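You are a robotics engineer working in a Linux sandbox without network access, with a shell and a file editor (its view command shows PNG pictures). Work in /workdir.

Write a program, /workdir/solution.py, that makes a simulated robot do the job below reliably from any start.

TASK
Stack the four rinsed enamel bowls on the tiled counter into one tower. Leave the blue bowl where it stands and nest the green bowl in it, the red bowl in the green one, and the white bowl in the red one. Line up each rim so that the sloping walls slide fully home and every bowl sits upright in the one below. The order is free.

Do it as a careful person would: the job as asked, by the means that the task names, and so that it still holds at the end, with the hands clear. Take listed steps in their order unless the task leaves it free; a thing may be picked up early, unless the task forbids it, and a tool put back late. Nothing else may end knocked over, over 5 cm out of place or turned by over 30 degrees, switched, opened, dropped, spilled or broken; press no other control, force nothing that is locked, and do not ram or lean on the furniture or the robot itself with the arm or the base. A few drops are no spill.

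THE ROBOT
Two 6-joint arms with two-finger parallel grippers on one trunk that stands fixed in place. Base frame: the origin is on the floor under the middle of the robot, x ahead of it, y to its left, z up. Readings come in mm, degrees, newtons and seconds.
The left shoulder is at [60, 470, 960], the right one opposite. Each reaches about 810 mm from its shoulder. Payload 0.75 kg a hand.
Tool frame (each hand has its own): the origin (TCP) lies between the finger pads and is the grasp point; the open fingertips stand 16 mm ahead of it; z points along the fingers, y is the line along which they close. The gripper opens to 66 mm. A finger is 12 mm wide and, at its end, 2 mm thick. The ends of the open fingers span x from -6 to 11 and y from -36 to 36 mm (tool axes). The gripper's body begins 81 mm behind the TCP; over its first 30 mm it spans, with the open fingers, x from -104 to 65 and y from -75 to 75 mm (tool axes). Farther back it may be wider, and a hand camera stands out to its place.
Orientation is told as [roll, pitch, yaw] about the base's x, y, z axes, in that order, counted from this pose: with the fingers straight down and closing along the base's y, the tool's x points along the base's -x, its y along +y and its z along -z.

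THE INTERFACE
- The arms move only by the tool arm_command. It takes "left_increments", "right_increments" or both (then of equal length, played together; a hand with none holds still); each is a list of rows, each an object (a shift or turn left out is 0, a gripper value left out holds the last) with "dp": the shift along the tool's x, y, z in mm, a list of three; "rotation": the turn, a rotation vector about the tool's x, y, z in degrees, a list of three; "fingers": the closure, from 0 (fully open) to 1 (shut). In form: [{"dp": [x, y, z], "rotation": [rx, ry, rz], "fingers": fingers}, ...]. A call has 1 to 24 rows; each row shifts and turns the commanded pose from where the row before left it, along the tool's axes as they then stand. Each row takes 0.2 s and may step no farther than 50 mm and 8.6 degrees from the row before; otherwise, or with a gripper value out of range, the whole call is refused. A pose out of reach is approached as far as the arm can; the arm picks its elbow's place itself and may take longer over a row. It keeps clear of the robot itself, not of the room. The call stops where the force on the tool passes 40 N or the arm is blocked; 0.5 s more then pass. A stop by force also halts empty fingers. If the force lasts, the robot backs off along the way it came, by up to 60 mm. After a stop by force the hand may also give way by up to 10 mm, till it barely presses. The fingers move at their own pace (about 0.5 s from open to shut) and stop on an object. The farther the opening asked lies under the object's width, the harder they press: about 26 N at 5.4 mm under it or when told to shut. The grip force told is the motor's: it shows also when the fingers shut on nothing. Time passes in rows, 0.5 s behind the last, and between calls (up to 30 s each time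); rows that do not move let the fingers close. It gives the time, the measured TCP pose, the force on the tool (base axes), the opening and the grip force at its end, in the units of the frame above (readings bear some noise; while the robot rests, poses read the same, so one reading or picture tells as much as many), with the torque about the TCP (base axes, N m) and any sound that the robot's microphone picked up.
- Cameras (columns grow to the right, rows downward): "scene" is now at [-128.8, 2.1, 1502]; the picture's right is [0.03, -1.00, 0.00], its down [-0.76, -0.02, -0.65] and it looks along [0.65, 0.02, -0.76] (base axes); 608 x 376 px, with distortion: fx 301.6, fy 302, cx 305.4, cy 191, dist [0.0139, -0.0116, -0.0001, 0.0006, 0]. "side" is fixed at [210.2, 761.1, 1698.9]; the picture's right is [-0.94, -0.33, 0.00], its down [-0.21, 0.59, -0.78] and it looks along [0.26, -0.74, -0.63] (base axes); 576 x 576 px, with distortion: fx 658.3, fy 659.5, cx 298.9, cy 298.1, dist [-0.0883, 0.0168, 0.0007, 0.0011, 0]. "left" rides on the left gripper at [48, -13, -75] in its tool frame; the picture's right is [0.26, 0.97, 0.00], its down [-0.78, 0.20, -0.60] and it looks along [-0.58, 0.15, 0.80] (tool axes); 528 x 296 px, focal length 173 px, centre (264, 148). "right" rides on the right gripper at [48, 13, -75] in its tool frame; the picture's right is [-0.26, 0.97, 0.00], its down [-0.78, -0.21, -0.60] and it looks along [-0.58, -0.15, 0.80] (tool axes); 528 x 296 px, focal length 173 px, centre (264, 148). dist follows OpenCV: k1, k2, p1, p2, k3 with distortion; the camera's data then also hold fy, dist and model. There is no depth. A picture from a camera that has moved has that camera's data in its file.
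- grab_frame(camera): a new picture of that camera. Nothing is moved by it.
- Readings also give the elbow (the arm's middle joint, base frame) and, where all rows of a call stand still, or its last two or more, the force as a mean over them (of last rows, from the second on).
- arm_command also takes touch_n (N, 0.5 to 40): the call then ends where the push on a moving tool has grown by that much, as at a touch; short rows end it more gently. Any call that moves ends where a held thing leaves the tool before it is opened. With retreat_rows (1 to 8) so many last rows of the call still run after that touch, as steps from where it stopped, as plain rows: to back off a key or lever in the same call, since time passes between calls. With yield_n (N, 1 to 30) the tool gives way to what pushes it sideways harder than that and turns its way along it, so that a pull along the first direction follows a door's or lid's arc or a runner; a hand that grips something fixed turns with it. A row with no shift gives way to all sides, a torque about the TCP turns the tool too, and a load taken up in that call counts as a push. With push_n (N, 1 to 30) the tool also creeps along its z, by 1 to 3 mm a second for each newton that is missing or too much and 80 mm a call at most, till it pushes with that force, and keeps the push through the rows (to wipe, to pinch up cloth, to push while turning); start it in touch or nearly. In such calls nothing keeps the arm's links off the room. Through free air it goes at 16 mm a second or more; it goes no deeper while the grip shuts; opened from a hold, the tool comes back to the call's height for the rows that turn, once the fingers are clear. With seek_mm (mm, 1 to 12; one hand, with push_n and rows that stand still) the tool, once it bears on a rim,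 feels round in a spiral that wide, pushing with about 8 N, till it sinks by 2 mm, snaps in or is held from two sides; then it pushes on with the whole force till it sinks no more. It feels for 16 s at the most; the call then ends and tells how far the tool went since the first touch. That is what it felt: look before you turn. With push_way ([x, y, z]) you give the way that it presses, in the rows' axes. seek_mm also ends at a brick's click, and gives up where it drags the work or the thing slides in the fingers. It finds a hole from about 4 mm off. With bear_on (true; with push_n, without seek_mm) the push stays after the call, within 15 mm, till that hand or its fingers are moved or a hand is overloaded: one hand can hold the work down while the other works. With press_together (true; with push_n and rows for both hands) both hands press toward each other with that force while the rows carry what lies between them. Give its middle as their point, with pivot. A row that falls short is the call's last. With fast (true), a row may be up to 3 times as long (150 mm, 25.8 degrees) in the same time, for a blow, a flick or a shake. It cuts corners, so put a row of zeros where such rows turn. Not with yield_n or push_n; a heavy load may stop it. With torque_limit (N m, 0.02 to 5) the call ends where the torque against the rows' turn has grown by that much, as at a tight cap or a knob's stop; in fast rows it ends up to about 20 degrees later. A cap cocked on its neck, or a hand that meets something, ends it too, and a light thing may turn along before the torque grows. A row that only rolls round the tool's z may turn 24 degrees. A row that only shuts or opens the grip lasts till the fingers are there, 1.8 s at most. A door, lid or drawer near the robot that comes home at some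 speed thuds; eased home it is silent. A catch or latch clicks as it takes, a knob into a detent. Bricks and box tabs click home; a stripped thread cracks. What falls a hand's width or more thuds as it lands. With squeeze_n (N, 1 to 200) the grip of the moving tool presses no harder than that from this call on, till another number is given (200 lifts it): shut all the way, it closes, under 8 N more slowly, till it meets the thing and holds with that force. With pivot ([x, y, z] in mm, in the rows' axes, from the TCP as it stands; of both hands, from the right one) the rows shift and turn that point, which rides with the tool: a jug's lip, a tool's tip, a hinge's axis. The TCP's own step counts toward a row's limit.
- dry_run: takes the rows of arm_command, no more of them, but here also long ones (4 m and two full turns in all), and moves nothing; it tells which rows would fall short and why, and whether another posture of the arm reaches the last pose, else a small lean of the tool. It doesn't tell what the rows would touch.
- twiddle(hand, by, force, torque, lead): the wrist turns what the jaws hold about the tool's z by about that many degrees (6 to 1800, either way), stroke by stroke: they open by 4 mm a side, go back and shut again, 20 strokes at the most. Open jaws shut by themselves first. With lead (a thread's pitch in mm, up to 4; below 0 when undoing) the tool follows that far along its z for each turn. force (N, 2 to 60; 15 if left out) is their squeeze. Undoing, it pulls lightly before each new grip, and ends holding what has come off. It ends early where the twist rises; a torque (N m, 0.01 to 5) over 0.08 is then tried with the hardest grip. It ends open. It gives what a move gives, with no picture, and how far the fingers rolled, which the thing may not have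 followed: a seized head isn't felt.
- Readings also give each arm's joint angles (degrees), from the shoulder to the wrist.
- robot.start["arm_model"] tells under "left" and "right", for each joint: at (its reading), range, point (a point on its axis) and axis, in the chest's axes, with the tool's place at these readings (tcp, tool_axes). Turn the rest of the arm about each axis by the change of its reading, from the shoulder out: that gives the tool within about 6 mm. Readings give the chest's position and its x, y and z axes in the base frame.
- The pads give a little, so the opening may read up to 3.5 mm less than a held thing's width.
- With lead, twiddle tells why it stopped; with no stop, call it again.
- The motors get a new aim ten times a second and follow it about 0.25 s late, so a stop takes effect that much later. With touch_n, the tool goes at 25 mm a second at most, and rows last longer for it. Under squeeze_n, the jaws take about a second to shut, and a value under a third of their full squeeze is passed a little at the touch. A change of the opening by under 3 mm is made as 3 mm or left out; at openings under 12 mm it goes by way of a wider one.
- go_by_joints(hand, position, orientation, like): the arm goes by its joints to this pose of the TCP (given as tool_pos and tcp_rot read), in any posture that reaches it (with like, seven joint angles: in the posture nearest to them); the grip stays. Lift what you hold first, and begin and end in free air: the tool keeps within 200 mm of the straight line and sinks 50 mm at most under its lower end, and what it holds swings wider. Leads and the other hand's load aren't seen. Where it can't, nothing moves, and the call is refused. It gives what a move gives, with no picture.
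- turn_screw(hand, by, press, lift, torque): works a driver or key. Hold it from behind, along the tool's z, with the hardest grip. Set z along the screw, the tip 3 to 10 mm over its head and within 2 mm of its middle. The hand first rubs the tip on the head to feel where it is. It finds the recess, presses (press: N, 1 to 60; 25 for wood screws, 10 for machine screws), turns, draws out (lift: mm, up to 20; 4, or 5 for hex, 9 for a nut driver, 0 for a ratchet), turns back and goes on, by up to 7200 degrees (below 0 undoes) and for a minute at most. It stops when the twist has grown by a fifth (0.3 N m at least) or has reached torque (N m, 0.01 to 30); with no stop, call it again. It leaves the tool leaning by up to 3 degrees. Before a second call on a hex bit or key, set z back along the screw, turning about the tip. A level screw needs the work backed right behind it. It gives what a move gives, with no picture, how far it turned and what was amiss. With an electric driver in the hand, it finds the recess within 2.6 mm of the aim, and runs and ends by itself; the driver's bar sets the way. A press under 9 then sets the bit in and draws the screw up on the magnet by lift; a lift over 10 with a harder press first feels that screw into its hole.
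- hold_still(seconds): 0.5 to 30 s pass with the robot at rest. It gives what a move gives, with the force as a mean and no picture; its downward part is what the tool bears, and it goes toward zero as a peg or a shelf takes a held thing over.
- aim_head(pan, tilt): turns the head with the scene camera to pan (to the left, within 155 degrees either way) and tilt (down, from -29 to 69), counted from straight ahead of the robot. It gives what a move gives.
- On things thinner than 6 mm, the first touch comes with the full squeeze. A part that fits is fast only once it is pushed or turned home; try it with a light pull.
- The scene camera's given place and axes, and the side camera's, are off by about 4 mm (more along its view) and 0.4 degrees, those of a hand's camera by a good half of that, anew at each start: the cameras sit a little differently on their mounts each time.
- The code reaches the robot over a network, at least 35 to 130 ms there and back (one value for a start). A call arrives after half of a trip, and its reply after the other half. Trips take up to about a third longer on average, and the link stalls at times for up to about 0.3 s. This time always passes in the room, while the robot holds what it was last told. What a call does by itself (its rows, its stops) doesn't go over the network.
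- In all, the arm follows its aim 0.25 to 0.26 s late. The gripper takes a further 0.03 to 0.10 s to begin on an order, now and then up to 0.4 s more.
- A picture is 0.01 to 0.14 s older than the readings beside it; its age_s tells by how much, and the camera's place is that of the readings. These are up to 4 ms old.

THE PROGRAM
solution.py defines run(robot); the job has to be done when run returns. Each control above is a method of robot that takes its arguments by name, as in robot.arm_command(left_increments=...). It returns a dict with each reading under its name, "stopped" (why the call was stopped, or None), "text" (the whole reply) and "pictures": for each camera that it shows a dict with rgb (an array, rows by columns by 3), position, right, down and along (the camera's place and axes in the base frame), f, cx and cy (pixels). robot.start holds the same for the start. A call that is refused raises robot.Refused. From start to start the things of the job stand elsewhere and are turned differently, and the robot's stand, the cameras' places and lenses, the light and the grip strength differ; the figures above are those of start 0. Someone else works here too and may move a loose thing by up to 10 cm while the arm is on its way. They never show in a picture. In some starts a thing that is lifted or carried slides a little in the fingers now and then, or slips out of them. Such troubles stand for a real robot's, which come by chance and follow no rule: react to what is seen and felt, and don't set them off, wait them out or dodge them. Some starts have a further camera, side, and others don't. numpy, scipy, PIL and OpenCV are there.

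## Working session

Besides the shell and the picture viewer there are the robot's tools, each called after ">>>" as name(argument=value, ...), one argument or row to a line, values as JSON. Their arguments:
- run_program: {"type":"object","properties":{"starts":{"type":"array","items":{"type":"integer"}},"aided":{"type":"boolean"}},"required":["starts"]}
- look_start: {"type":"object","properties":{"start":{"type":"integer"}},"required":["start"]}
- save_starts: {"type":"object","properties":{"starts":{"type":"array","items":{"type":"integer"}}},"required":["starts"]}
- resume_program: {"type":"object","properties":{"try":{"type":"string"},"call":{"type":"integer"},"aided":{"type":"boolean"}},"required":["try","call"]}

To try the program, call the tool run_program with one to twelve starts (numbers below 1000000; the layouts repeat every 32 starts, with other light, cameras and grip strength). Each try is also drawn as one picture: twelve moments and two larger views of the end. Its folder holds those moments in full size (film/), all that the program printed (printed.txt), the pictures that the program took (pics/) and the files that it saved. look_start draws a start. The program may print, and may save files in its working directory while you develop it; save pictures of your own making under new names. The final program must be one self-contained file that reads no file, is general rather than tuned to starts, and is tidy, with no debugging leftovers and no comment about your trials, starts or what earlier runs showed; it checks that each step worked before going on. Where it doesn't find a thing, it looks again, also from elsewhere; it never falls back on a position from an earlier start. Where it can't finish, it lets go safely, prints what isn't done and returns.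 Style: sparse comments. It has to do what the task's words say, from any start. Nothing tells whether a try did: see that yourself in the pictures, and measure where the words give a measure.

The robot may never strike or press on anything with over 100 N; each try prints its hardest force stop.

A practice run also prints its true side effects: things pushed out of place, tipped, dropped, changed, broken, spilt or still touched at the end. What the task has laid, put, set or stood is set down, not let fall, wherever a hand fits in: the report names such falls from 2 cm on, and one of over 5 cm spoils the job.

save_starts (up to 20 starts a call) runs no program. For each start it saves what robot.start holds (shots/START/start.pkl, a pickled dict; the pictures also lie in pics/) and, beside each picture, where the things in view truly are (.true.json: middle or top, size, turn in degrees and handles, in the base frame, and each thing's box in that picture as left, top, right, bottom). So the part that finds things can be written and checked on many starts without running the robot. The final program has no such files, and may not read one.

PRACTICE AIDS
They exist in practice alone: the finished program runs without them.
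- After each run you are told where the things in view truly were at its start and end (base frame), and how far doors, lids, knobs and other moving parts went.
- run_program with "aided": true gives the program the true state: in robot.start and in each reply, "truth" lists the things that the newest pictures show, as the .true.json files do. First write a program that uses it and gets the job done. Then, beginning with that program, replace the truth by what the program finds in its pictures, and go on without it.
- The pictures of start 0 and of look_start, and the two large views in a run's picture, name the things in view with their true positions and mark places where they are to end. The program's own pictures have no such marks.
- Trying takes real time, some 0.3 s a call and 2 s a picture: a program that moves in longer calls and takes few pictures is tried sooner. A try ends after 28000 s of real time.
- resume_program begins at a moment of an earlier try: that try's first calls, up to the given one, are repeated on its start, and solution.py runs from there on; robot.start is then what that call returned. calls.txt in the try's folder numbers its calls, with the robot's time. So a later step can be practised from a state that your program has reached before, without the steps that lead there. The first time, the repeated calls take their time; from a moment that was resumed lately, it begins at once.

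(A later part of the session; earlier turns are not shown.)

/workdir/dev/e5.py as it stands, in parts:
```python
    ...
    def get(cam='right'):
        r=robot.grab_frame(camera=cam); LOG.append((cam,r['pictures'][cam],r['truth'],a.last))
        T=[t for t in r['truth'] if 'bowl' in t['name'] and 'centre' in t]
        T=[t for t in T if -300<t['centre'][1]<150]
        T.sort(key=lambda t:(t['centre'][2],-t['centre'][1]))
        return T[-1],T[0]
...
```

View /workdir/v.png

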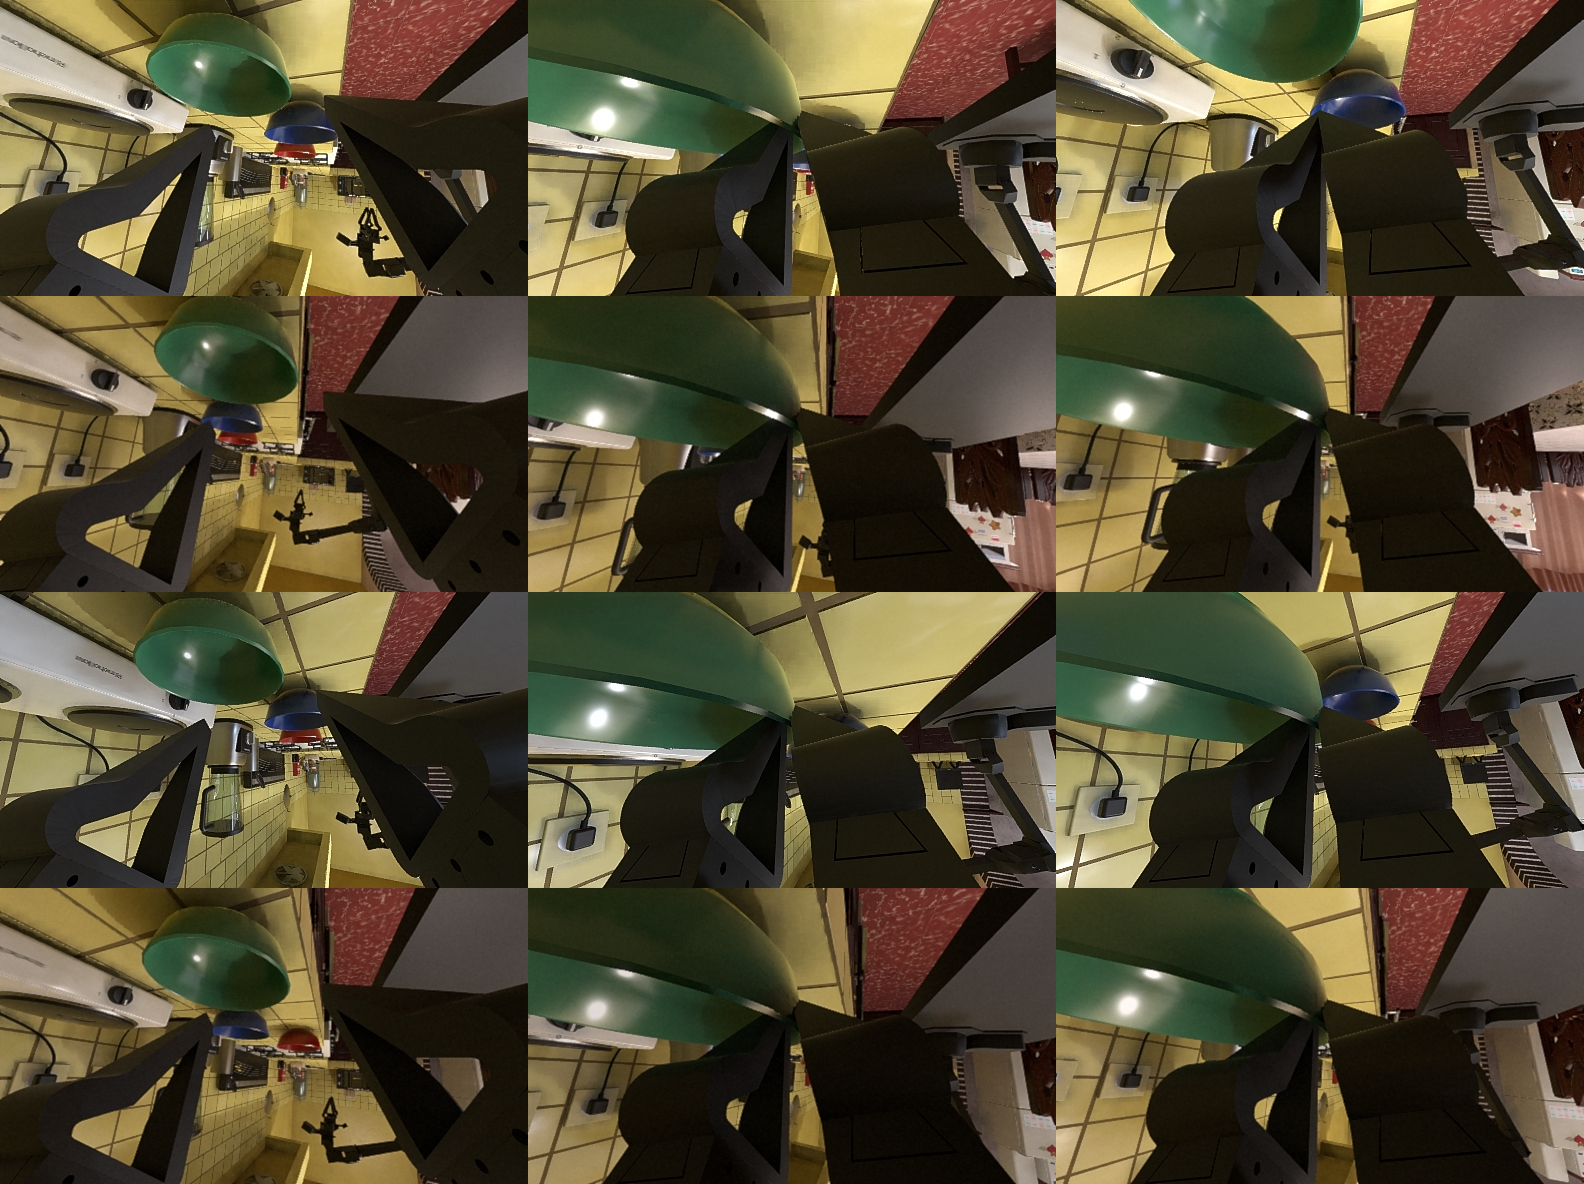

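```bash
cd /workdir; cat > dev/cs.py <<'E'
import pickle,json,os,numpy as np,cv2
import matplotlib; matplotlib.use('Agg')
E
python3 dev/cs.py 2>&1 | tail -1; cat > dev/cs.py <<'E'
import pickle,json,os,numpy as np,cv2
np.set_printoptions(precision=2,suppress=True,linewidth=200)
def proj(p,P):
    d=P-p['position']; z=d@p['along']; x=d@p['right']/z; y=d@p['down']/z
    if 'dist' in p:
        k1,k2,p1,p2,k3=p['dist']; r=x*x+y*y; s=1+k1*r+k2*r*r
        x,y=x*s+2*p1*x*y+p2*(r+2*x*x),y*s+p1*(r+2*y*y)+2*p2*x*y
    return np.stack([p['cx']+p['f']*x,p['cy']+p.get('fy',p['f'])*y],-1)
def truth(s):
    B={}
    T=[x for c in ('scene','side','left','right') for x in json.load(open(f'shots/{s}/pics/000_{c}.true.json'))['things'] if 'bowl' in x['name']]
    for x in T:
        if 'centre' in x:
            y=np.radians(x['yaw']); c=np.array(x['centre'][:2])-2.2*np.array([np.cos(y),np.sin(y)])
        else: c=np.array(x['top'][:2])
        if not any(np.hypot(*(c-b))<20 for b in B.values()): B[len(B)]=c
    return dict(zip(['red','blue','green','white'],sorted(B.values(),key=lambda c:-c[1])))
if __name__=='__main__':
  for s in range(0,24):
    d=pickle.load(open(f'shots/{s}/start.pkl','rb')); p=d['pictures']['scene']; out=[]
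    for k,c in truth(s).items():
        rs=np.random.RandomState(0); a=rs.rand(400)*6.283; r=55*rs.rand(400)**.5
        uv=proj(p,np.c_[c[0]+r*np.cos(a),c[1]+r*np.sin(a),a*0+981]).round().astype(int)
        v=p['rgb'][uv[:,1],uv[:,0]].astype(float); v=v[v.max(1)>60]
        if not len(v): continue
        l=np.log(v+8); out.append('%s %5.2f %5.2f %3d'%(k[0],np.median(l[:,0]-l[:,1]),np.median(l[:,2]-l[:,1]),np.median(v.max(1))))
    T=truth(s); m=[np.r_[(T[a]+T[b])/2+[dx,0],920] for a,b in (('red','blue'),('green','white'),('blue','green')) for dx in (-40,-20,0,20,40)]
    uv=proj(p,np.array(m)).round().astype(int); v=p['rgb'][uv[:,1],uv[:,0]].astype(float); v=v[v.max(1)>80]; l=np.log(v+8)
    print(s,' | '.join(out),'| y %5.2f %5.2f %3d'%(np.median(l[:,0]-l[:,1]),np.median(l[:,2]-l[:,1]),np.median(v.max(1))))
E
python3 dev/cs.py
```

```text
ModuleNotFoundError: No module named 'matplotlib'
0 r  1.35 -0.31 158 | b -0.29  0.57 108 | g -0.45 -0.37  96 | w  0.09 -0.14 200 | y  0.12 -0.56 184
1 r  1.34 -0.36 144 | b -0.31  0.59 113 | g -0.46 -0.33  97 | w  0.04 -0.10 208 | y  0.09 -0.53 188
2 r  1.30 -0.29 138 | b -0.29  0.57  92 | g -0.32 -0.23  80 | w  0.04 -0.10 170 | y  0.08 -0.55 153
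3 r  1.27 -0.35 108 | b -0.29  0.53  81 | g -0.45 -0.38  76 | w  0.07 -0.19 131 | y  0.09 -0.60 162
4 r  1.34 -0.27 121 | b -0.26  0.56  92 | g -0.38 -0.37  79 | w  0.08 -0.13 189 | y  0.13 -0.59 163
5 r  1.37 -0.26 150 | b -0.25  0.55  97 | g -0.42 -0.35  86 | w  0.10 -0.17 160 | y  0.12 -0.52 191
6 r  1.37 -0.28 158 | b -0.29  0.57  99 | g -0.45 -0.36  89 | w  0.06 -0.12 196 | y  0.11 -0.59 162
7 r  1.28 -0.29 125 | b -0.30  0.58  88 | g -0.49 -0.33  78 | w  0.08 -0.20 122 | y  0.08 -0.51 166
8 r  1.39 -0.37 211 | b -0.18  0.49 115 | g -0.35 -0.42 102 | w  0.15 -0.18 230 | y  0.23 -0.63 175
9 r  1.34 -0.25 170 | b -0.28  0.57 116 | g -0.47 -0.35 105 | w  0.09 -0.16 165 | y  0.11 -0.56 210
10 r  1.28 -0.21 169 | b -0.33  0.62 119 | g -0.48 -0.31  94 | w  0.04 -0.08 168 | y  0.08 -0.49 198
11 r  1.04 -0.17 175 | b -0.30  0.64 118 | g -0.48 -0.31 100 | w  0.05 -0.06 211 | y  0.13 -0.55 156
12 r  1.37 -0.42 150 | b -0.29  0.56 110 | g -0.45 -0.35  99 | w  0.07 -0.13 213 | y  0.11 -0.56 190
13 r  1.35 -0.43 138 | b -0.28  0.51  90 | g -0.42 -0.40  86 | w  0.07 -0.18 183 | y  0.10 -0.57 190
14 r  1.42 -0.44 142 | b -0.26  0.54 103 | g -0.38 -0.36  89 | w  0.12 -0.22 145 | y  0.13 -0.60 175
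15 r  1.41 -0.25 168 | b -0.23  0.54 107 | g -0.41 -0.35  92 | w  0.10 -0.19 145 | y  0.12 -0.53 196
16 r  1.25 -0.37 141 | b -0.31  0.59 126 | g -0.49 -0.35 115 | w  0.03 -0.10 233 | y  0.09 -0.50 208
17 r  0.76 -0.22 159 | b -0.24  0.54 102 | g -0.47 -0.37  93 | w  0.09 -0.17 166 | y  0.12 -0.54 188
18 r  1.38 -0.45 135 | b -0.15  0.46 100 | g -0.36 -0.36  80 | w  0.08 -0.14 182 | y  0.11 -0.55 196
19 r  1.46 -0.30 156 | b -0.24  0.58  94 | g -0.40 -0.37  87 | w  0.13 -0.14 195 | y  0.18 -0.56 179
20 r  1.29 -0.42 125 | b -0.26  0.56  99 | g -0.41 -0.36  88 | w  0.09 -0.19 155 | y  0.11 -0.57 199
21 r  1.35 -0.32 117 | b -0.29  0.60  95 | g -0.47 -0.34  86 | w  0.11 -0.18 134 | y  0.11 -0.53 185
22 r  1.35 -0.34 154 | b -0.25  0.55 116 | g -0.44 -0.37 112 | w  0.09 -0.13 239 | y  0.12 -0.54 234
23 r  1.04 -0.21 166 | b -0.27  0.54  96 | g -0.46 -0.39  93 | w  0.07 -0.15 203 | y  0.11 -0.57 195
```

```bash
cd /workdir && ls -la . dev runs && cat dev/base.py && cat dev/e5.py && cat dev/cs.py dev/fr.py dev/mont.py
```

```text
.:
total 13808
drwxr-xr-x  7 agent agent    4096 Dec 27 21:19 .
drwxr-xr-x 22 root  root     4096 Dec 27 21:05 ..
drwxr-xr-x  2 agent agent    4096 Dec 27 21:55 dev
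-rw-r--r--  1 agent agent 4182671 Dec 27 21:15 m0.png
-rw-r--r--  1 agent agent 3964259 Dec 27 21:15 m1.png
-rw-r--r--  1 agent agent 2917717 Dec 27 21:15 m2.png
drwxr-xr-x  2 agent agent    4096 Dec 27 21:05 pics
drwxr-xr-x 10 agent agent    4096 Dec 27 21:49 runs
drwxr-xr-x 26 agent agent    4096 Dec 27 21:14 shots
-rw-r--r--  1 agent agent    5335 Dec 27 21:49 solution.py
drwxr-xr-x  3 agent agent    4096 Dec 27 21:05 start0
-rw-r--r--  1 agent agent     896 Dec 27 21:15 summ.py
-rw-r--r--  1 agent agent     750 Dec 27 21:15 summ2.py
-rw-r--r--  1 agent agent 2632129 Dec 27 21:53 v.png
-rw-r--r--  1 agent agent  385191 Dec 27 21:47 v2.png

dev:
total 52
drwxr-xr-x 2 agent agent 4096 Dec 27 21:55 .
drwxr-xr-x 7 agent agent 4096 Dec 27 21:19 ..
-rw-r--r-- 1 agent agent 3043 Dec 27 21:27 base.py
-rw-r--r-- 1 agent agent  661 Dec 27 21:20 crops.py
-rw-r--r-- 1 agent agent 1878 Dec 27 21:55 cs.py
-rw-r--r-- 1 agent agent 1185 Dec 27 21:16 e1.py
-rw-r--r-- 1 agent agent 1560 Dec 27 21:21 e2.py
-rw-r--r-- 1 agent agent 1430 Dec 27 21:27 e3.py
-rw-r--r-- 1 agent agent 1811 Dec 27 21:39 e4.py
-rw-r--r-- 1 agent agent 2292 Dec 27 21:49 e5.py
-rw-r--r-- 1 agent agent  820 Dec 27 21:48 fr.py
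-rw-r--r-- 1 agent agent  500 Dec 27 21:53 lg.py
-rw-r--r-- 1 agent agent  506 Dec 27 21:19 mont.py

runs:
total 40
drwxr-xr-x 10 agent agent 4096 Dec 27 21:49 .
drwxr-xr-x  7 agent agent 4096 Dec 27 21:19 ..
drwxr-xr-x  4 agent agent 4096 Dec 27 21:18 003_start0
drwxr-xr-x  4 agent agent 4096 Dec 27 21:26 004_start0
drwxr-xr-x  4 agent agent 4096 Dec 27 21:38 005_start0
drwxr-xr-x  4 agent agent 4096 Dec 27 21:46 006_start0
drwxr-xr-x  4 agent agent 4096 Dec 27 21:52 007_start0
drwxr-xr-x  4 agent agent 4096 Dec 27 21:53 007_start10
drwxr-xr-x  4 agent agent 4096 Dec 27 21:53 007_start21
drwxr-xr-x  4 agent agent 4096 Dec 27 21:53 007_start7
import numpy as np, cv2, pickle, time
from scipy.spatial.transform import Rotation as Rot
R0=np.diag([-1.,1,-1])
def rpy2R(r): return Rot.from_euler('xyz',r,degrees=True).as_matrix()@R0
def R2rpy(R): return Rot.from_matrix(R@R0).as_euler('xyz',degrees=True)
def rv(v): return Rot.from_rotvec(np.radians(v)).as_matrix()
def vec(R): return np.degrees(Rot.from_matrix(R).as_rotvec())
np.set_printoptions(precision=1,suppress=True,linewidth=200)
class Arm:
    def __init__(s,robot,side):
        s.robot=robot; s.side=side; s.last=robot.start
        s.p,s.R=s.meas()
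    def meas(s):
        return np.array(s.last[s.side+'_tool_pos']),rpy2R(s.last[s.side+'_tcp_rot'])
    def rows(s,p,R,step=40,ang=8,n=1):
        d=p-s.p; w=vec(s.R.T@R)
        n=max(n,int(np.ceil(np.linalg.norm(d)/step)),int(np.ceil(np.linalg.norm(w)/ang)))
        out=[];Rc=s.R
        for i in range(n):
            out.append({'dp':(Rc.T@d/n).tolist(),'rotation':(w/n).tolist()}); Rc=Rc@rv(w/n)
        return out
    def send(s,rows,tag='',**k):
        for i in range(0,len(rows),24):
            s.last=s.robot.arm_command(**{s.side+'_increments':rows[i:i+24]},**k)
        s.report(tag)
        if s.last['stopped']: s.p,s.R=s.meas()
        return s.last
    def report(s,tag):
        p,R=s.meas(); r=s.last
        if tag or r['stopped']: print(tag,'t',r['clock'],'cmd',s.p,'err',p-s.p,vec(R@s.R.T),'F',r[s.side+'_force'],'T',r[s.side+'_ft_torque'],'gap',r[s.side+'_finger_gap'],r[s.side+'_finger_force'],r['stopped'] or '')
    def go(s,p,R,tag='',step=40,ang=8,n=1,**k):
        p=np.array(p,float); rows=s.rows(p,R,step,ang,n); s.p,s.R=p,R
        return s.send(rows,tag,**k)
    def grip(s,f,n=1,**k):
        return s.send([{'fingers':f}]+[{}]*(n-1),'',**k)
def graspR(side,az,alpha,beta=0):
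    """az: direction from the grasp point to the bowl's middle"""
    u=np.array([np.cos(np.radians(az)),np.sin(np.radians(az)),0]); Z=np.array([0,0,1.])
    a=np.radians(alpha)
    z=np.sin(a)*u-np.cos(a)*Z; n=np.cos(a)*u+np.sin(a)*Z
    y=n if side=='left' else -n
    return np.c_[np.cross(y,z),y,z]@rv([0,beta,0]),u
SH={'left':np.array([60,470,960.]),'right':np.array([60,-470,960.])}
def grasp(side,c,beta,alpha=13,r=69):
    sg=1 if side=='right' else -1
    th=np.degrees(np.arctan2(*(np.array(c[:2])-SH[side][:2])[::-1]))
    psi=np.degrees(np.arctan2(200*np.sin(np.radians(beta)),r+200*np.sin(np.radians(alpha))*np.cos(np.radians(beta))))
    R,u=graspR(side,th-sg*psi,alpha,-beta)
    return np.array([c[0],c[1],0])-u*r,R
def servo(a,p,R,tag='',n=4,tol=1.5,step=40):
    p=np.array(p,float)
    a.go(p+getattr(a,'off',0),R,tag,step=step)
    for i in range(n):
        m,Rm=a.meas(); e=p-m
        if np.abs(e).max()<tol: break
        a.go(a.p+e,a.R)
    if tag: print('  ->',p,'miss',a.meas()[0]-p)
def bowls(robot,cams=('scene',)):
    for c in cams: r=robot.grab_frame(camera=c)
    T=[t for t in r['truth'] if 'bowl' in t['name']]
    print('  truth',[(t['centre'],t['tilt'],t['yaw']) if 'centre' in t else ('top',t['top']) for t in T])
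    return T
Z=np.array([0,0,1.])
def run(robot):
    a=Arm(robot,'right')
    LOG=[]
    def get(cam='right'):
        r=robot.grab_frame(camera=cam); LOG.append((cam,r['pictures'][cam],r['truth'],a.last))
        T=[t for t in r['truth'] if 'bowl' in t['name'] and 'centre' in t]
        T=[t for t in T if -300<t['centre'][1]<150]
        T.sort(key=lambda t:(t['centre'][2],-t['centre'][1]))
        return T[-1],T[0]
    def axis(t):
        g=np.array(t['centre']); y=np.radians(t['yaw']); g[:2]-=2.2*np.array([np.cos(y),np.sin(y)]); return g
    def show(tag,cam='right'):
        t,b=get(cam)
        print(tag,'rel',axis(t)-axis(b),'tilt',t['tilt'],b['tilt'],'dyaw',(t['yaw']-b['yaw']+20)%40-20,'blue',b['centre'],b['yaw'],'gap',a.last['right_finger_gap'],'F',a.last['right_force'],'err',a.meas()[0]-a.p)
        return t,b
    def twist(c,angles,dz=0):
        rows=[]
        for w in angles:
            Q=rv([0,0,w]); p=c+Q@(a.p-c)+Z*dz; rows+=a.rows(p,Q@a.R,ang=4); a.p,a.R=p,Q@a.R
        a.send(rows)
    t,b=get('scene')
    key=int(b['centre'][0])
    deltas={505:(5,-9,13),486:(-5,9,-13),461:(3,-7,16),511:(-3,11,20)}[key]
    beta=40
    g=axis(t)
    az=t['yaw']+20+40*np.round((170-t['yaw']-20)/40)
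    R,u=graspR('right',az-180,13,-beta)
    p=g-u*68+Z*27
    f=np.cross(Z,u)
    a.go(p-f*80+Z*70,R); get()
    a.go(p-f*20+Z*35,R); get()
    servo(a,p,R,step=15); get()
    a.grip(1,2); get()
    a.go(p*[1,1,0]+Z*1080,R,step=20)
    t,b=show('lifted')
    off=(t['yaw']+20-az+20)%40-20
    for k,delta in enumerate(deltas):
        az=b['yaw']+delta-off+20+40*np.round((177-b['yaw']-20-delta)/40)
        R,u=graspR('right',az-180,13,-beta)
        p=axis(b)-u*68+Z*(27+45)
        if k==0: a.go(p+Z*40-f*40,R)
        a.go(p+Z*10,R)
        a.go(p-Z*5,R)
        t,b=show('over')
        a.go(a.p+(axis(b)-axis(t))*[1,1,0]-Z*3,R,step=10)
        a.go(a.p*[1,1,0]+Z*(951+27+15-8),R,step=5)
        t,b=show('down')
        c=axis(b)
        twist(c,[6,-12,6]); t,b=show('wig6')
        twist(c,[3,-6,3],-1); t,b=show('wig3')
        if k<2:
            a.go(a.p+Z*75,a.R,step=10); t,b=show('up')
    a.grip(0.85,2); show('open')
    a.go(a.p-R[:,2]*30+Z*50,R,step=10); a.grip(0)
    t,b=show('DONE','scene')
    a.go(p-f*80+Z*70,R); get()
    pickle.dump(LOG,open('log.pkl','wb'))
import pickle,json,os,numpy as np,cv2
np.set_printoptions(precision=2,suppress=True,linewidth=200)
def proj(p,P):
    d=P-p['position']; z=d@p['along']; x=d@p['right']/z; y=d@p['down']/z
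    if 'dist' in p:
        k1,k2,p1,p2,k3=p['dist']; r=x*x+y*y; s=1+k1*r+k2*r*r
        x,y=x*s+2*p1*x*y+p2*(r+2*x*x),y*s+p1*(r+2*y*y)+2*p2*x*y
    return np.stack([p['cx']+p['f']*x,p['cy']+p.get('fy',p['f'])*y],-1)
def truth(s):
    B={}
    T=[x for c in ('scene','side','left','right') for x in json.load(open(f'shots/{s}/pics/000_{c}.true.json'))['things'] if 'bowl' in x['name']]
    for x in T:
        if 'centre' in x:
            y=np.radians(x['yaw']); c=np.array(x['centre'][:2])-2.2*np.array([np.cos(y),np.sin(y)])
        else: c=np.array(x['top'][:2])
        if not any(np.hypot(*(c-b))<20 for b in B.values()): B[len(B)]=c
    return dict(zip(['red','blue','green','white'],sorted(B.values(),key=lambda c:-c[1])))
if __name__=='__main__':
  for s in range(0,24):
    d=pickle.load(open(f'shots/{s}/start.pkl','rb')); p=d['pictures']['scene']; out=[]
    for k,c in truth(s).items():
        rs=np.random.RandomState(0); a=rs.rand(400)*6.283; r=55*rs.rand(400)**.5
        uv=proj(p,np.c_[c[0]+r*np.cos(a),c[1]+r*np.sin(a),a*0+981]).round().astype(int)
        v=p['rgb'][uv[:,1],uv[:,0]].astype(float); v=v[v.max(1)>60]
        if not len(v): continue
        l=np.log(v+8); out.append('%s %5.2f %5.2f %3d'%(k[0],np.median(l[:,0]-l[:,1]),np.median(l[:,2]-l[:,1]),np.median(v.max(1))))
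    T=truth(s); m=[np.r_[(T[a]+T[b])/2+[dx,0],920] for a,b in (('red','blue'),('green','white'),('blue','green')) for dx in (-40,-20,0,20,40)]
    uv=proj(p,np.array(m)).round().astype(int); v=p['rgb'][uv[:,1],uv[:,0]].astype(float); v=v[v.max(1)>80]; l=np.log(v+8)
    print(s,' | '.join(out),'| y %5.2f %5.2f %3d'%(np.median(l[:,0]-l[:,1]),np.median(l[:,2]-l[:,1]),np.median(v.max(1))))
import pickle,sys
sys.path.insert(0,'dev')
from base import *
d=pickle.load(open('shots/0/start.pkl','rb'))
def fk(m,q):
    R=np.eye(3);t=np.zeros(3);P=[];A=[]
    for i in range(7):
        p=R@m['point'][i]+t; ax=R@m['axis'][i]; P.append(p);A.append(ax)
        Q=rv(ax*(q[i]-m['at'][i])); R=Q@R; t=Q@(t-p)+p
    return np.array(P),np.array(A),R@m['tcp']+t
for run in ('004','006'):
  L=pickle.load(open(f'runs/{run}_start0/log.pkl','rb')); prev=None
  for l in L:
    r=l[3]; q=r['right_joint angles']
    if q==prev: continue
    prev=q
    P,A,t=fk(d['arm_model']['right'],q)
    tau=[A[i]@(np.cross(t-P[i],r['right_force'])/1000+r['right_ft_torque']) for i in (0,1,3,4,5,6)]
    print(np.delete(q,2),'d %.0f'%np.linalg.norm(P[5]-P[1]),'|F| %.0f'%np.linalg.norm(r['right_force']),' '.join('%5.2f'%x for x in tau))
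import sys
from PIL import Image, ImageDraw
out,cols,sc=sys.argv[1],int(sys.argv[2]),float(sys.argv[3]); fs=sys.argv[4:]
ims=[Image.open(f).convert('RGB') for f in fs]
ims=[i.resize((int(i.width*sc),int(i.height*sc)),Image.LANCZOS) for i in ims]
w=max(i.width for i in ims);h=max(i.height for i in ims)
M=Image.new('RGB',(w*cols,h*((len(ims)+cols-1)//cols)))
for k,(i,f) in enumerate(zip(ims,fs)):
    ImageDraw.Draw(i).text((4,4),f[-32:],fill=(255,0,255)); M.paste(i,(w*(k%cols),h*(k//cols)))
M.save(out)
```

View /workdir/start0/pics/000_scene.png

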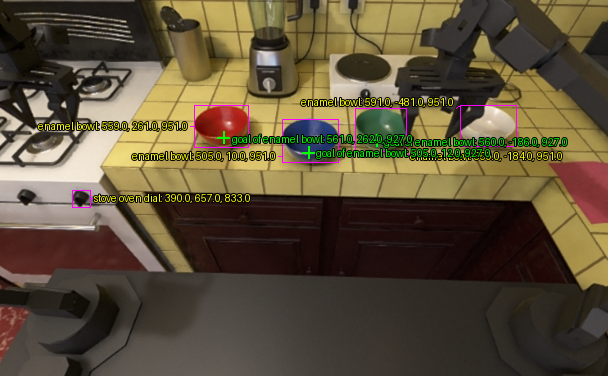

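```bash
cd /workdir && ls runs/007_start7 runs/007_start7/pics | head -70; cat dev/lg.py; python dev/mont.py v.png 3 1 $(ls runs/007_start7/pics/*right.png | head -12); cat runs/007_start7/printed.txt | cut -c1-220 | head -30; python - <<'E'
import pickle
d=pickle.load(open('shots/0/start.pkl','rb'))
print(d.keys())
for c,p in d['pictures'].items(): print(c,{k:v for k,v in p.items() if k!='rgb'})
print(d['arm_model'])
E
```

```text
runs/007_start7:
calls.txt
film
film.png
log.pkl
pics
printed.txt
solution.py

runs/007_start7/pics:
000_left.json
000_left.png
000_right.json
000_right.png
000_scene.json
000_scene.png
000_side.json
000_side.png
001_scene.json
001_scene.png
003_right.json
003_right.png
005_right.json
005_right.png
009_right.json
009_right.png
011_right.json
011_right.png
013_right.json
013_right.png
018_right.json
018_right.png
021_right.json
021_right.png
024_right.json
024_right.png
026_right.json
026_right.png
028_right.json
028_right.png
032_right.json
032_right.png
035_right.json
035_right.png
038_right.json
038_right.png
040_right.json
040_right.png
042_right.json
042_right.png
046_right.json
046_right.png
049_right.json
049_right.png
052_right.json
052_right.png
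054_right.json
054_right.png
056_right.json
056_right.png
060_scene.json
060_scene.png
062_right.json
062_right.png
import pickle,sys
from PIL import Image
M=Image.new('RGB',(528*3,296*4))
for j,s in enumerate((0,7,10,21)):
    L=pickle.load(open(f'runs/007_start{s}/log.pkl','rb'))
    for k,i in enumerate([1,4,5]):
        M.paste(Image.fromarray(L[i][1]['rgb']),(528*k,296*j))
    print(s,L[4][3]['right_finger_gap'],L[4][3]['right_finger_force'],L[4][3]['right_tool_pos'],[(t['centre'],t['tilt'],t['yaw']) for t in L[4][2] if 'bowl' in t['name'] and 'centre' in t and -300<t['centre'][1]<-100])
M.save('v.png')
lifted rel [ -80.3 -216.1   88. ] tilt 2 0 dyaw -18.0 blue [486.0, 17.0, 951.0] 19.0 gap 3.0 F [-0.2, 1.9, -11.7] err [ -0.9   0.5 -14. ]
over rel [ 5.2 -1.3 42. ] tilt 1 0 dyaw -5.0 blue [486.0, 17.0, 951.0] 19.0 gap 3.0 F [3.9, 2.6, 6.3] err [ 1.4 -1.6  6.6]
down rel [ 0.2  0.5 15. ] tilt 0 0 dyaw 0.0 blue [487.0, 18.0, 951.0] 14.0 gap 3.0 F [4.5, 3.4, 9.6] err [ 1.   0.2 10.4]
wig6 rel [-0.8 -0.5 16. ] tilt 1 1 dyaw 0.0 blue [486.0, 19.0, 951.0] 14.0 gap 3.0 F [-14.5, -11.7, -0.8] err [-1.1  1.9  9.5]
wig3 rel [-0.8 -0.5 16. ] tilt 1 1 dyaw 0.0 blue [487.0, 20.0, 951.0] 14.0 gap 3.0 F [-2.9, 0.0, 5.1] err [-0.2  3.2 12.2]
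up rel [-1.8  1.5 61. ] tilt 3 0 dyaw 1.0 blue [484.0, 16.0, 951.0] 14.0 gap 3.0 F [-10.5, -9.8, -10.4] err [ -0.8   0.5 -13.9]
over rel [-5.6 -1.2 29. ] tilt 3 2 dyaw -5.0 blue [493.0, 15.0, 952.0] -11.0 gap 3.0 F [8.8, 9.6, 5.1] err [ 1.9  0.6 -1.9]
down rel [-0.7 -0.4 15. ] tilt 1 0 dyaw 0.0 blue [493.0, 16.0, 951.0] -16.0 gap 3.0 F [2.7, 5.1, 11.3] err [-0.   1.7 14.1]
wig6 rel [ 0.4  0.5 15. ] tilt 0 0 dyaw 0.0 blue [494.0, 17.0, 951.0] -17.0 gap 3.0 F [11.7, 15.8, 14.7] err [ 1.4  4.4 11.8]
wig3 rel [-0.6 -0.5 15. ] tilt 0 0 dyaw 0.0 blue [494.0, 17.0, 951.0] -17.0 gap 3.0 F [-6.7, -8.1, 3.0] err [ 0.7  3.1 14.9]
up rel [-1.7  2.6 55. ] tilt 4 0 dyaw 1.0 blue [490.0, 14.0, 951.0] -16.0 gap 3.0 F [-8.8, -10.7, -9.1] err [ -1.7   0.7 -15.7]
over rel [ 1.3  0.4 34. ] tilt 2 0 dyaw -12.0 blue [491.0, 15.0, 951.0] -16.0 gap 3.0 F [8.1, 9.5, 5.3] err [-0.9  1.5 -0.8]
down rel [ 0.3  0.3 26. ] tilt 1 0 dyaw -9.0 blue [494.0, 16.0, 951.0] -20.0 gap 3.0 F [11.4, 9.8, 18.1] err [ 0.1  3.6 19.2]
wig6 rel [ 0.1 -0.  16. ] tilt 1 0 dyaw 0.0 blue [493.0, 13.0, 951.0] -29.0 gap 3.0 F [-14.5, -11.8, -0.1] err [-1.1  1.5  9.2]
wig3 rel [ 0.2 -0.  15. ] tilt 1 0 dyaw 0.0 blue [495.0, 14.0, 951.0] -30.0 gap 3.0 F [-6.3, -4.4, 3.1] err [ 0.4  3.2 12.1]
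open rel [ 0.1 -0.  15. ] tilt 0 0 dyaw 0.0 blue [495.0, 14.0, 951.0] -29.0 gap 10.0 F [-0.4, 0.3, 3.2] err [0.4 2.4 8. ]
DONE rel [ 0.1  0.  15. ] tilt 0 0 dyaw 0.0 blue [491.0, 14.0, 951.0] -26.0 gap 65.9 F [-4.5, -2.6, -3.2] err [ -0.4   2.9 -21.7]
dict_keys(['stopped', 'text', 'clock', 'left_tool_pos', 'left_tcp_rot', 'left_force', 'left_ft_torque', 'left_finger_gap', 'left_finger_force', 'left_joint angles', 'left_elbow', 'right_tool_pos', 'right_tcp_rot', 'right_force', 'right_ft_torque', 'right_finger_gap', 'right_finger_force', 'right_joint angles', 'right_elbow', 'chest position', 'chest axes', 'head pan, tilt', 'pictures', 'arm_model'])
scene {'position': array([-128.8,    2.1, 1502. ]), 'right': array([ 0.0269, -0.9996,  0.    ]), 'down': array([-0.7595, -0.0204, -0.6502]), 'along': array([ 0.6499,  0.0175, -0.7598]), 'f': 301.6, 'cx': 305.4, 'cy': 191.0, 'fy': 302.0, 'dist': array([ 0.0139, -0.0116, -0.0001,  0.0006,  0.    ]), 'model': 'radial', 'age_s': 0.097}
right {'position': array([ 248.7, -181.9, 1243.7]), 'right': array([ 0.2536,  0.9672, -0.0087]), 'down': array([ 0.78  , -0.1992,  0.5932]), 'along': array([ 0.572 , -0.1573, -0.805 ]), 'f': 173.0, 'cx': 264.0, 'cy': 148.0, 'age_s': 0.084}
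left {'position': array([ 252.8,  456.1, 1240.2]), 'right': array([-0.2594,  0.9658,  0.0055]), 'down': array([0.781 , 0.2065, 0.5895]), 'along': array([ 0.5681,  0.1571, -0.8078]), 'f': 173.0, 'cx': 264.0, 'cy': 148.0, 'age_s': 0.07}
side {'position': array([ 210.2,  761.1, 1698.9]), 'right': array([-0.9443, -0.3292,  0.    ]), 'down': array([-0.2063,  0.5919, -0.7792]), 'along': array([ 0.2565, -0.7358, -0.6268]), 'f': 658.3, 'cx': 298.9, 'cy': 298.1, 'fy': 659.5, 'dist': array([-0.0883,  0.0168,  0.0007,  0.0011,  0.    ]), 'model': 'radial', 'age_s': 0.086}
{'left': {'at': [0.04, -18.79, 0.0, 88.97, -0.1, 110.31, 0.13], 'range': [[-175.0, 175.0], [-104.0, 70.0], [0.0, 0.0], [2.0, 178.0], [-175.0, 175.0], [-105.0, 126.0], [-175.0, 175.0]], 'point': [[60.0, 470.0, -48.1], [60.0, 470.0, 0.0], [60.0, 470.0, 0.0], [19.8, 470.0, 303.2], [207.9, 469.9, 371.0], [302.0, 469.8, 404.9], [301.1, 470.0, 300.2]], 'axis': [[0.0, 0.0, -1.0], [0.0008, 1.0, 0.0], [0.0, 0.0, 0.0], [0.0008, 1.0, 0.0], [-0.9408, 0.0007, -0.3391], [0.0002, 1.0, 0.0016], [0.0085, -0.0016, 1.0]], 'slides': [False, False, False, False, False, False, False], 'tcp': [300.4, 470.1, 205.2], 'tool_axes': [[-1.0, -0.003, 0.0077], [-0.0029, 1.0, 0.0016], [-0.0077, 0.0016, -1.0]]}, 'right': {'at': [49.42, 5.35, 0.0, 62.09, -0.1, 113.1, 49.24], 'range': [[-175.0, 175.0], [-104.0, 70.0], [0.0, 0.0], [2.0, 178.0], [-175.0, 175.0], [-105.0, 126.0], [-175.0, 175.0]], 'point': [[60.0, -470.0, -48.0], [60.0, -470.0, 0.0], [60.0, -470.0, 0.0], [116.7, -403.7, 293.1], [236.9, -263.5, 369.9], [296.9, -193.3, 408.3], [296.4, -194.2, 303.5]], 'axis': [[0.0, 0.0, 1.0], [-0.7595, 0.6505, 0.0], [0.0, 0.0, 0.0], [-0.7595, 0.6505, 0.0], [0.6007, 0.7014, 0.3837], [-0.7591, 0.651, -0.0016], [-0.0049, -0.0081, -1.0]], 'slides': [False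, False, False, False, False, False, False], 'tcp': [296.0, -194.9, 208.5], 'tool_axes': [[-1.0, -0.0017, 0.0041], [-0.0017, 1.0, -0.0081], [-0.0041, -0.0081, -1.0]]}}
```

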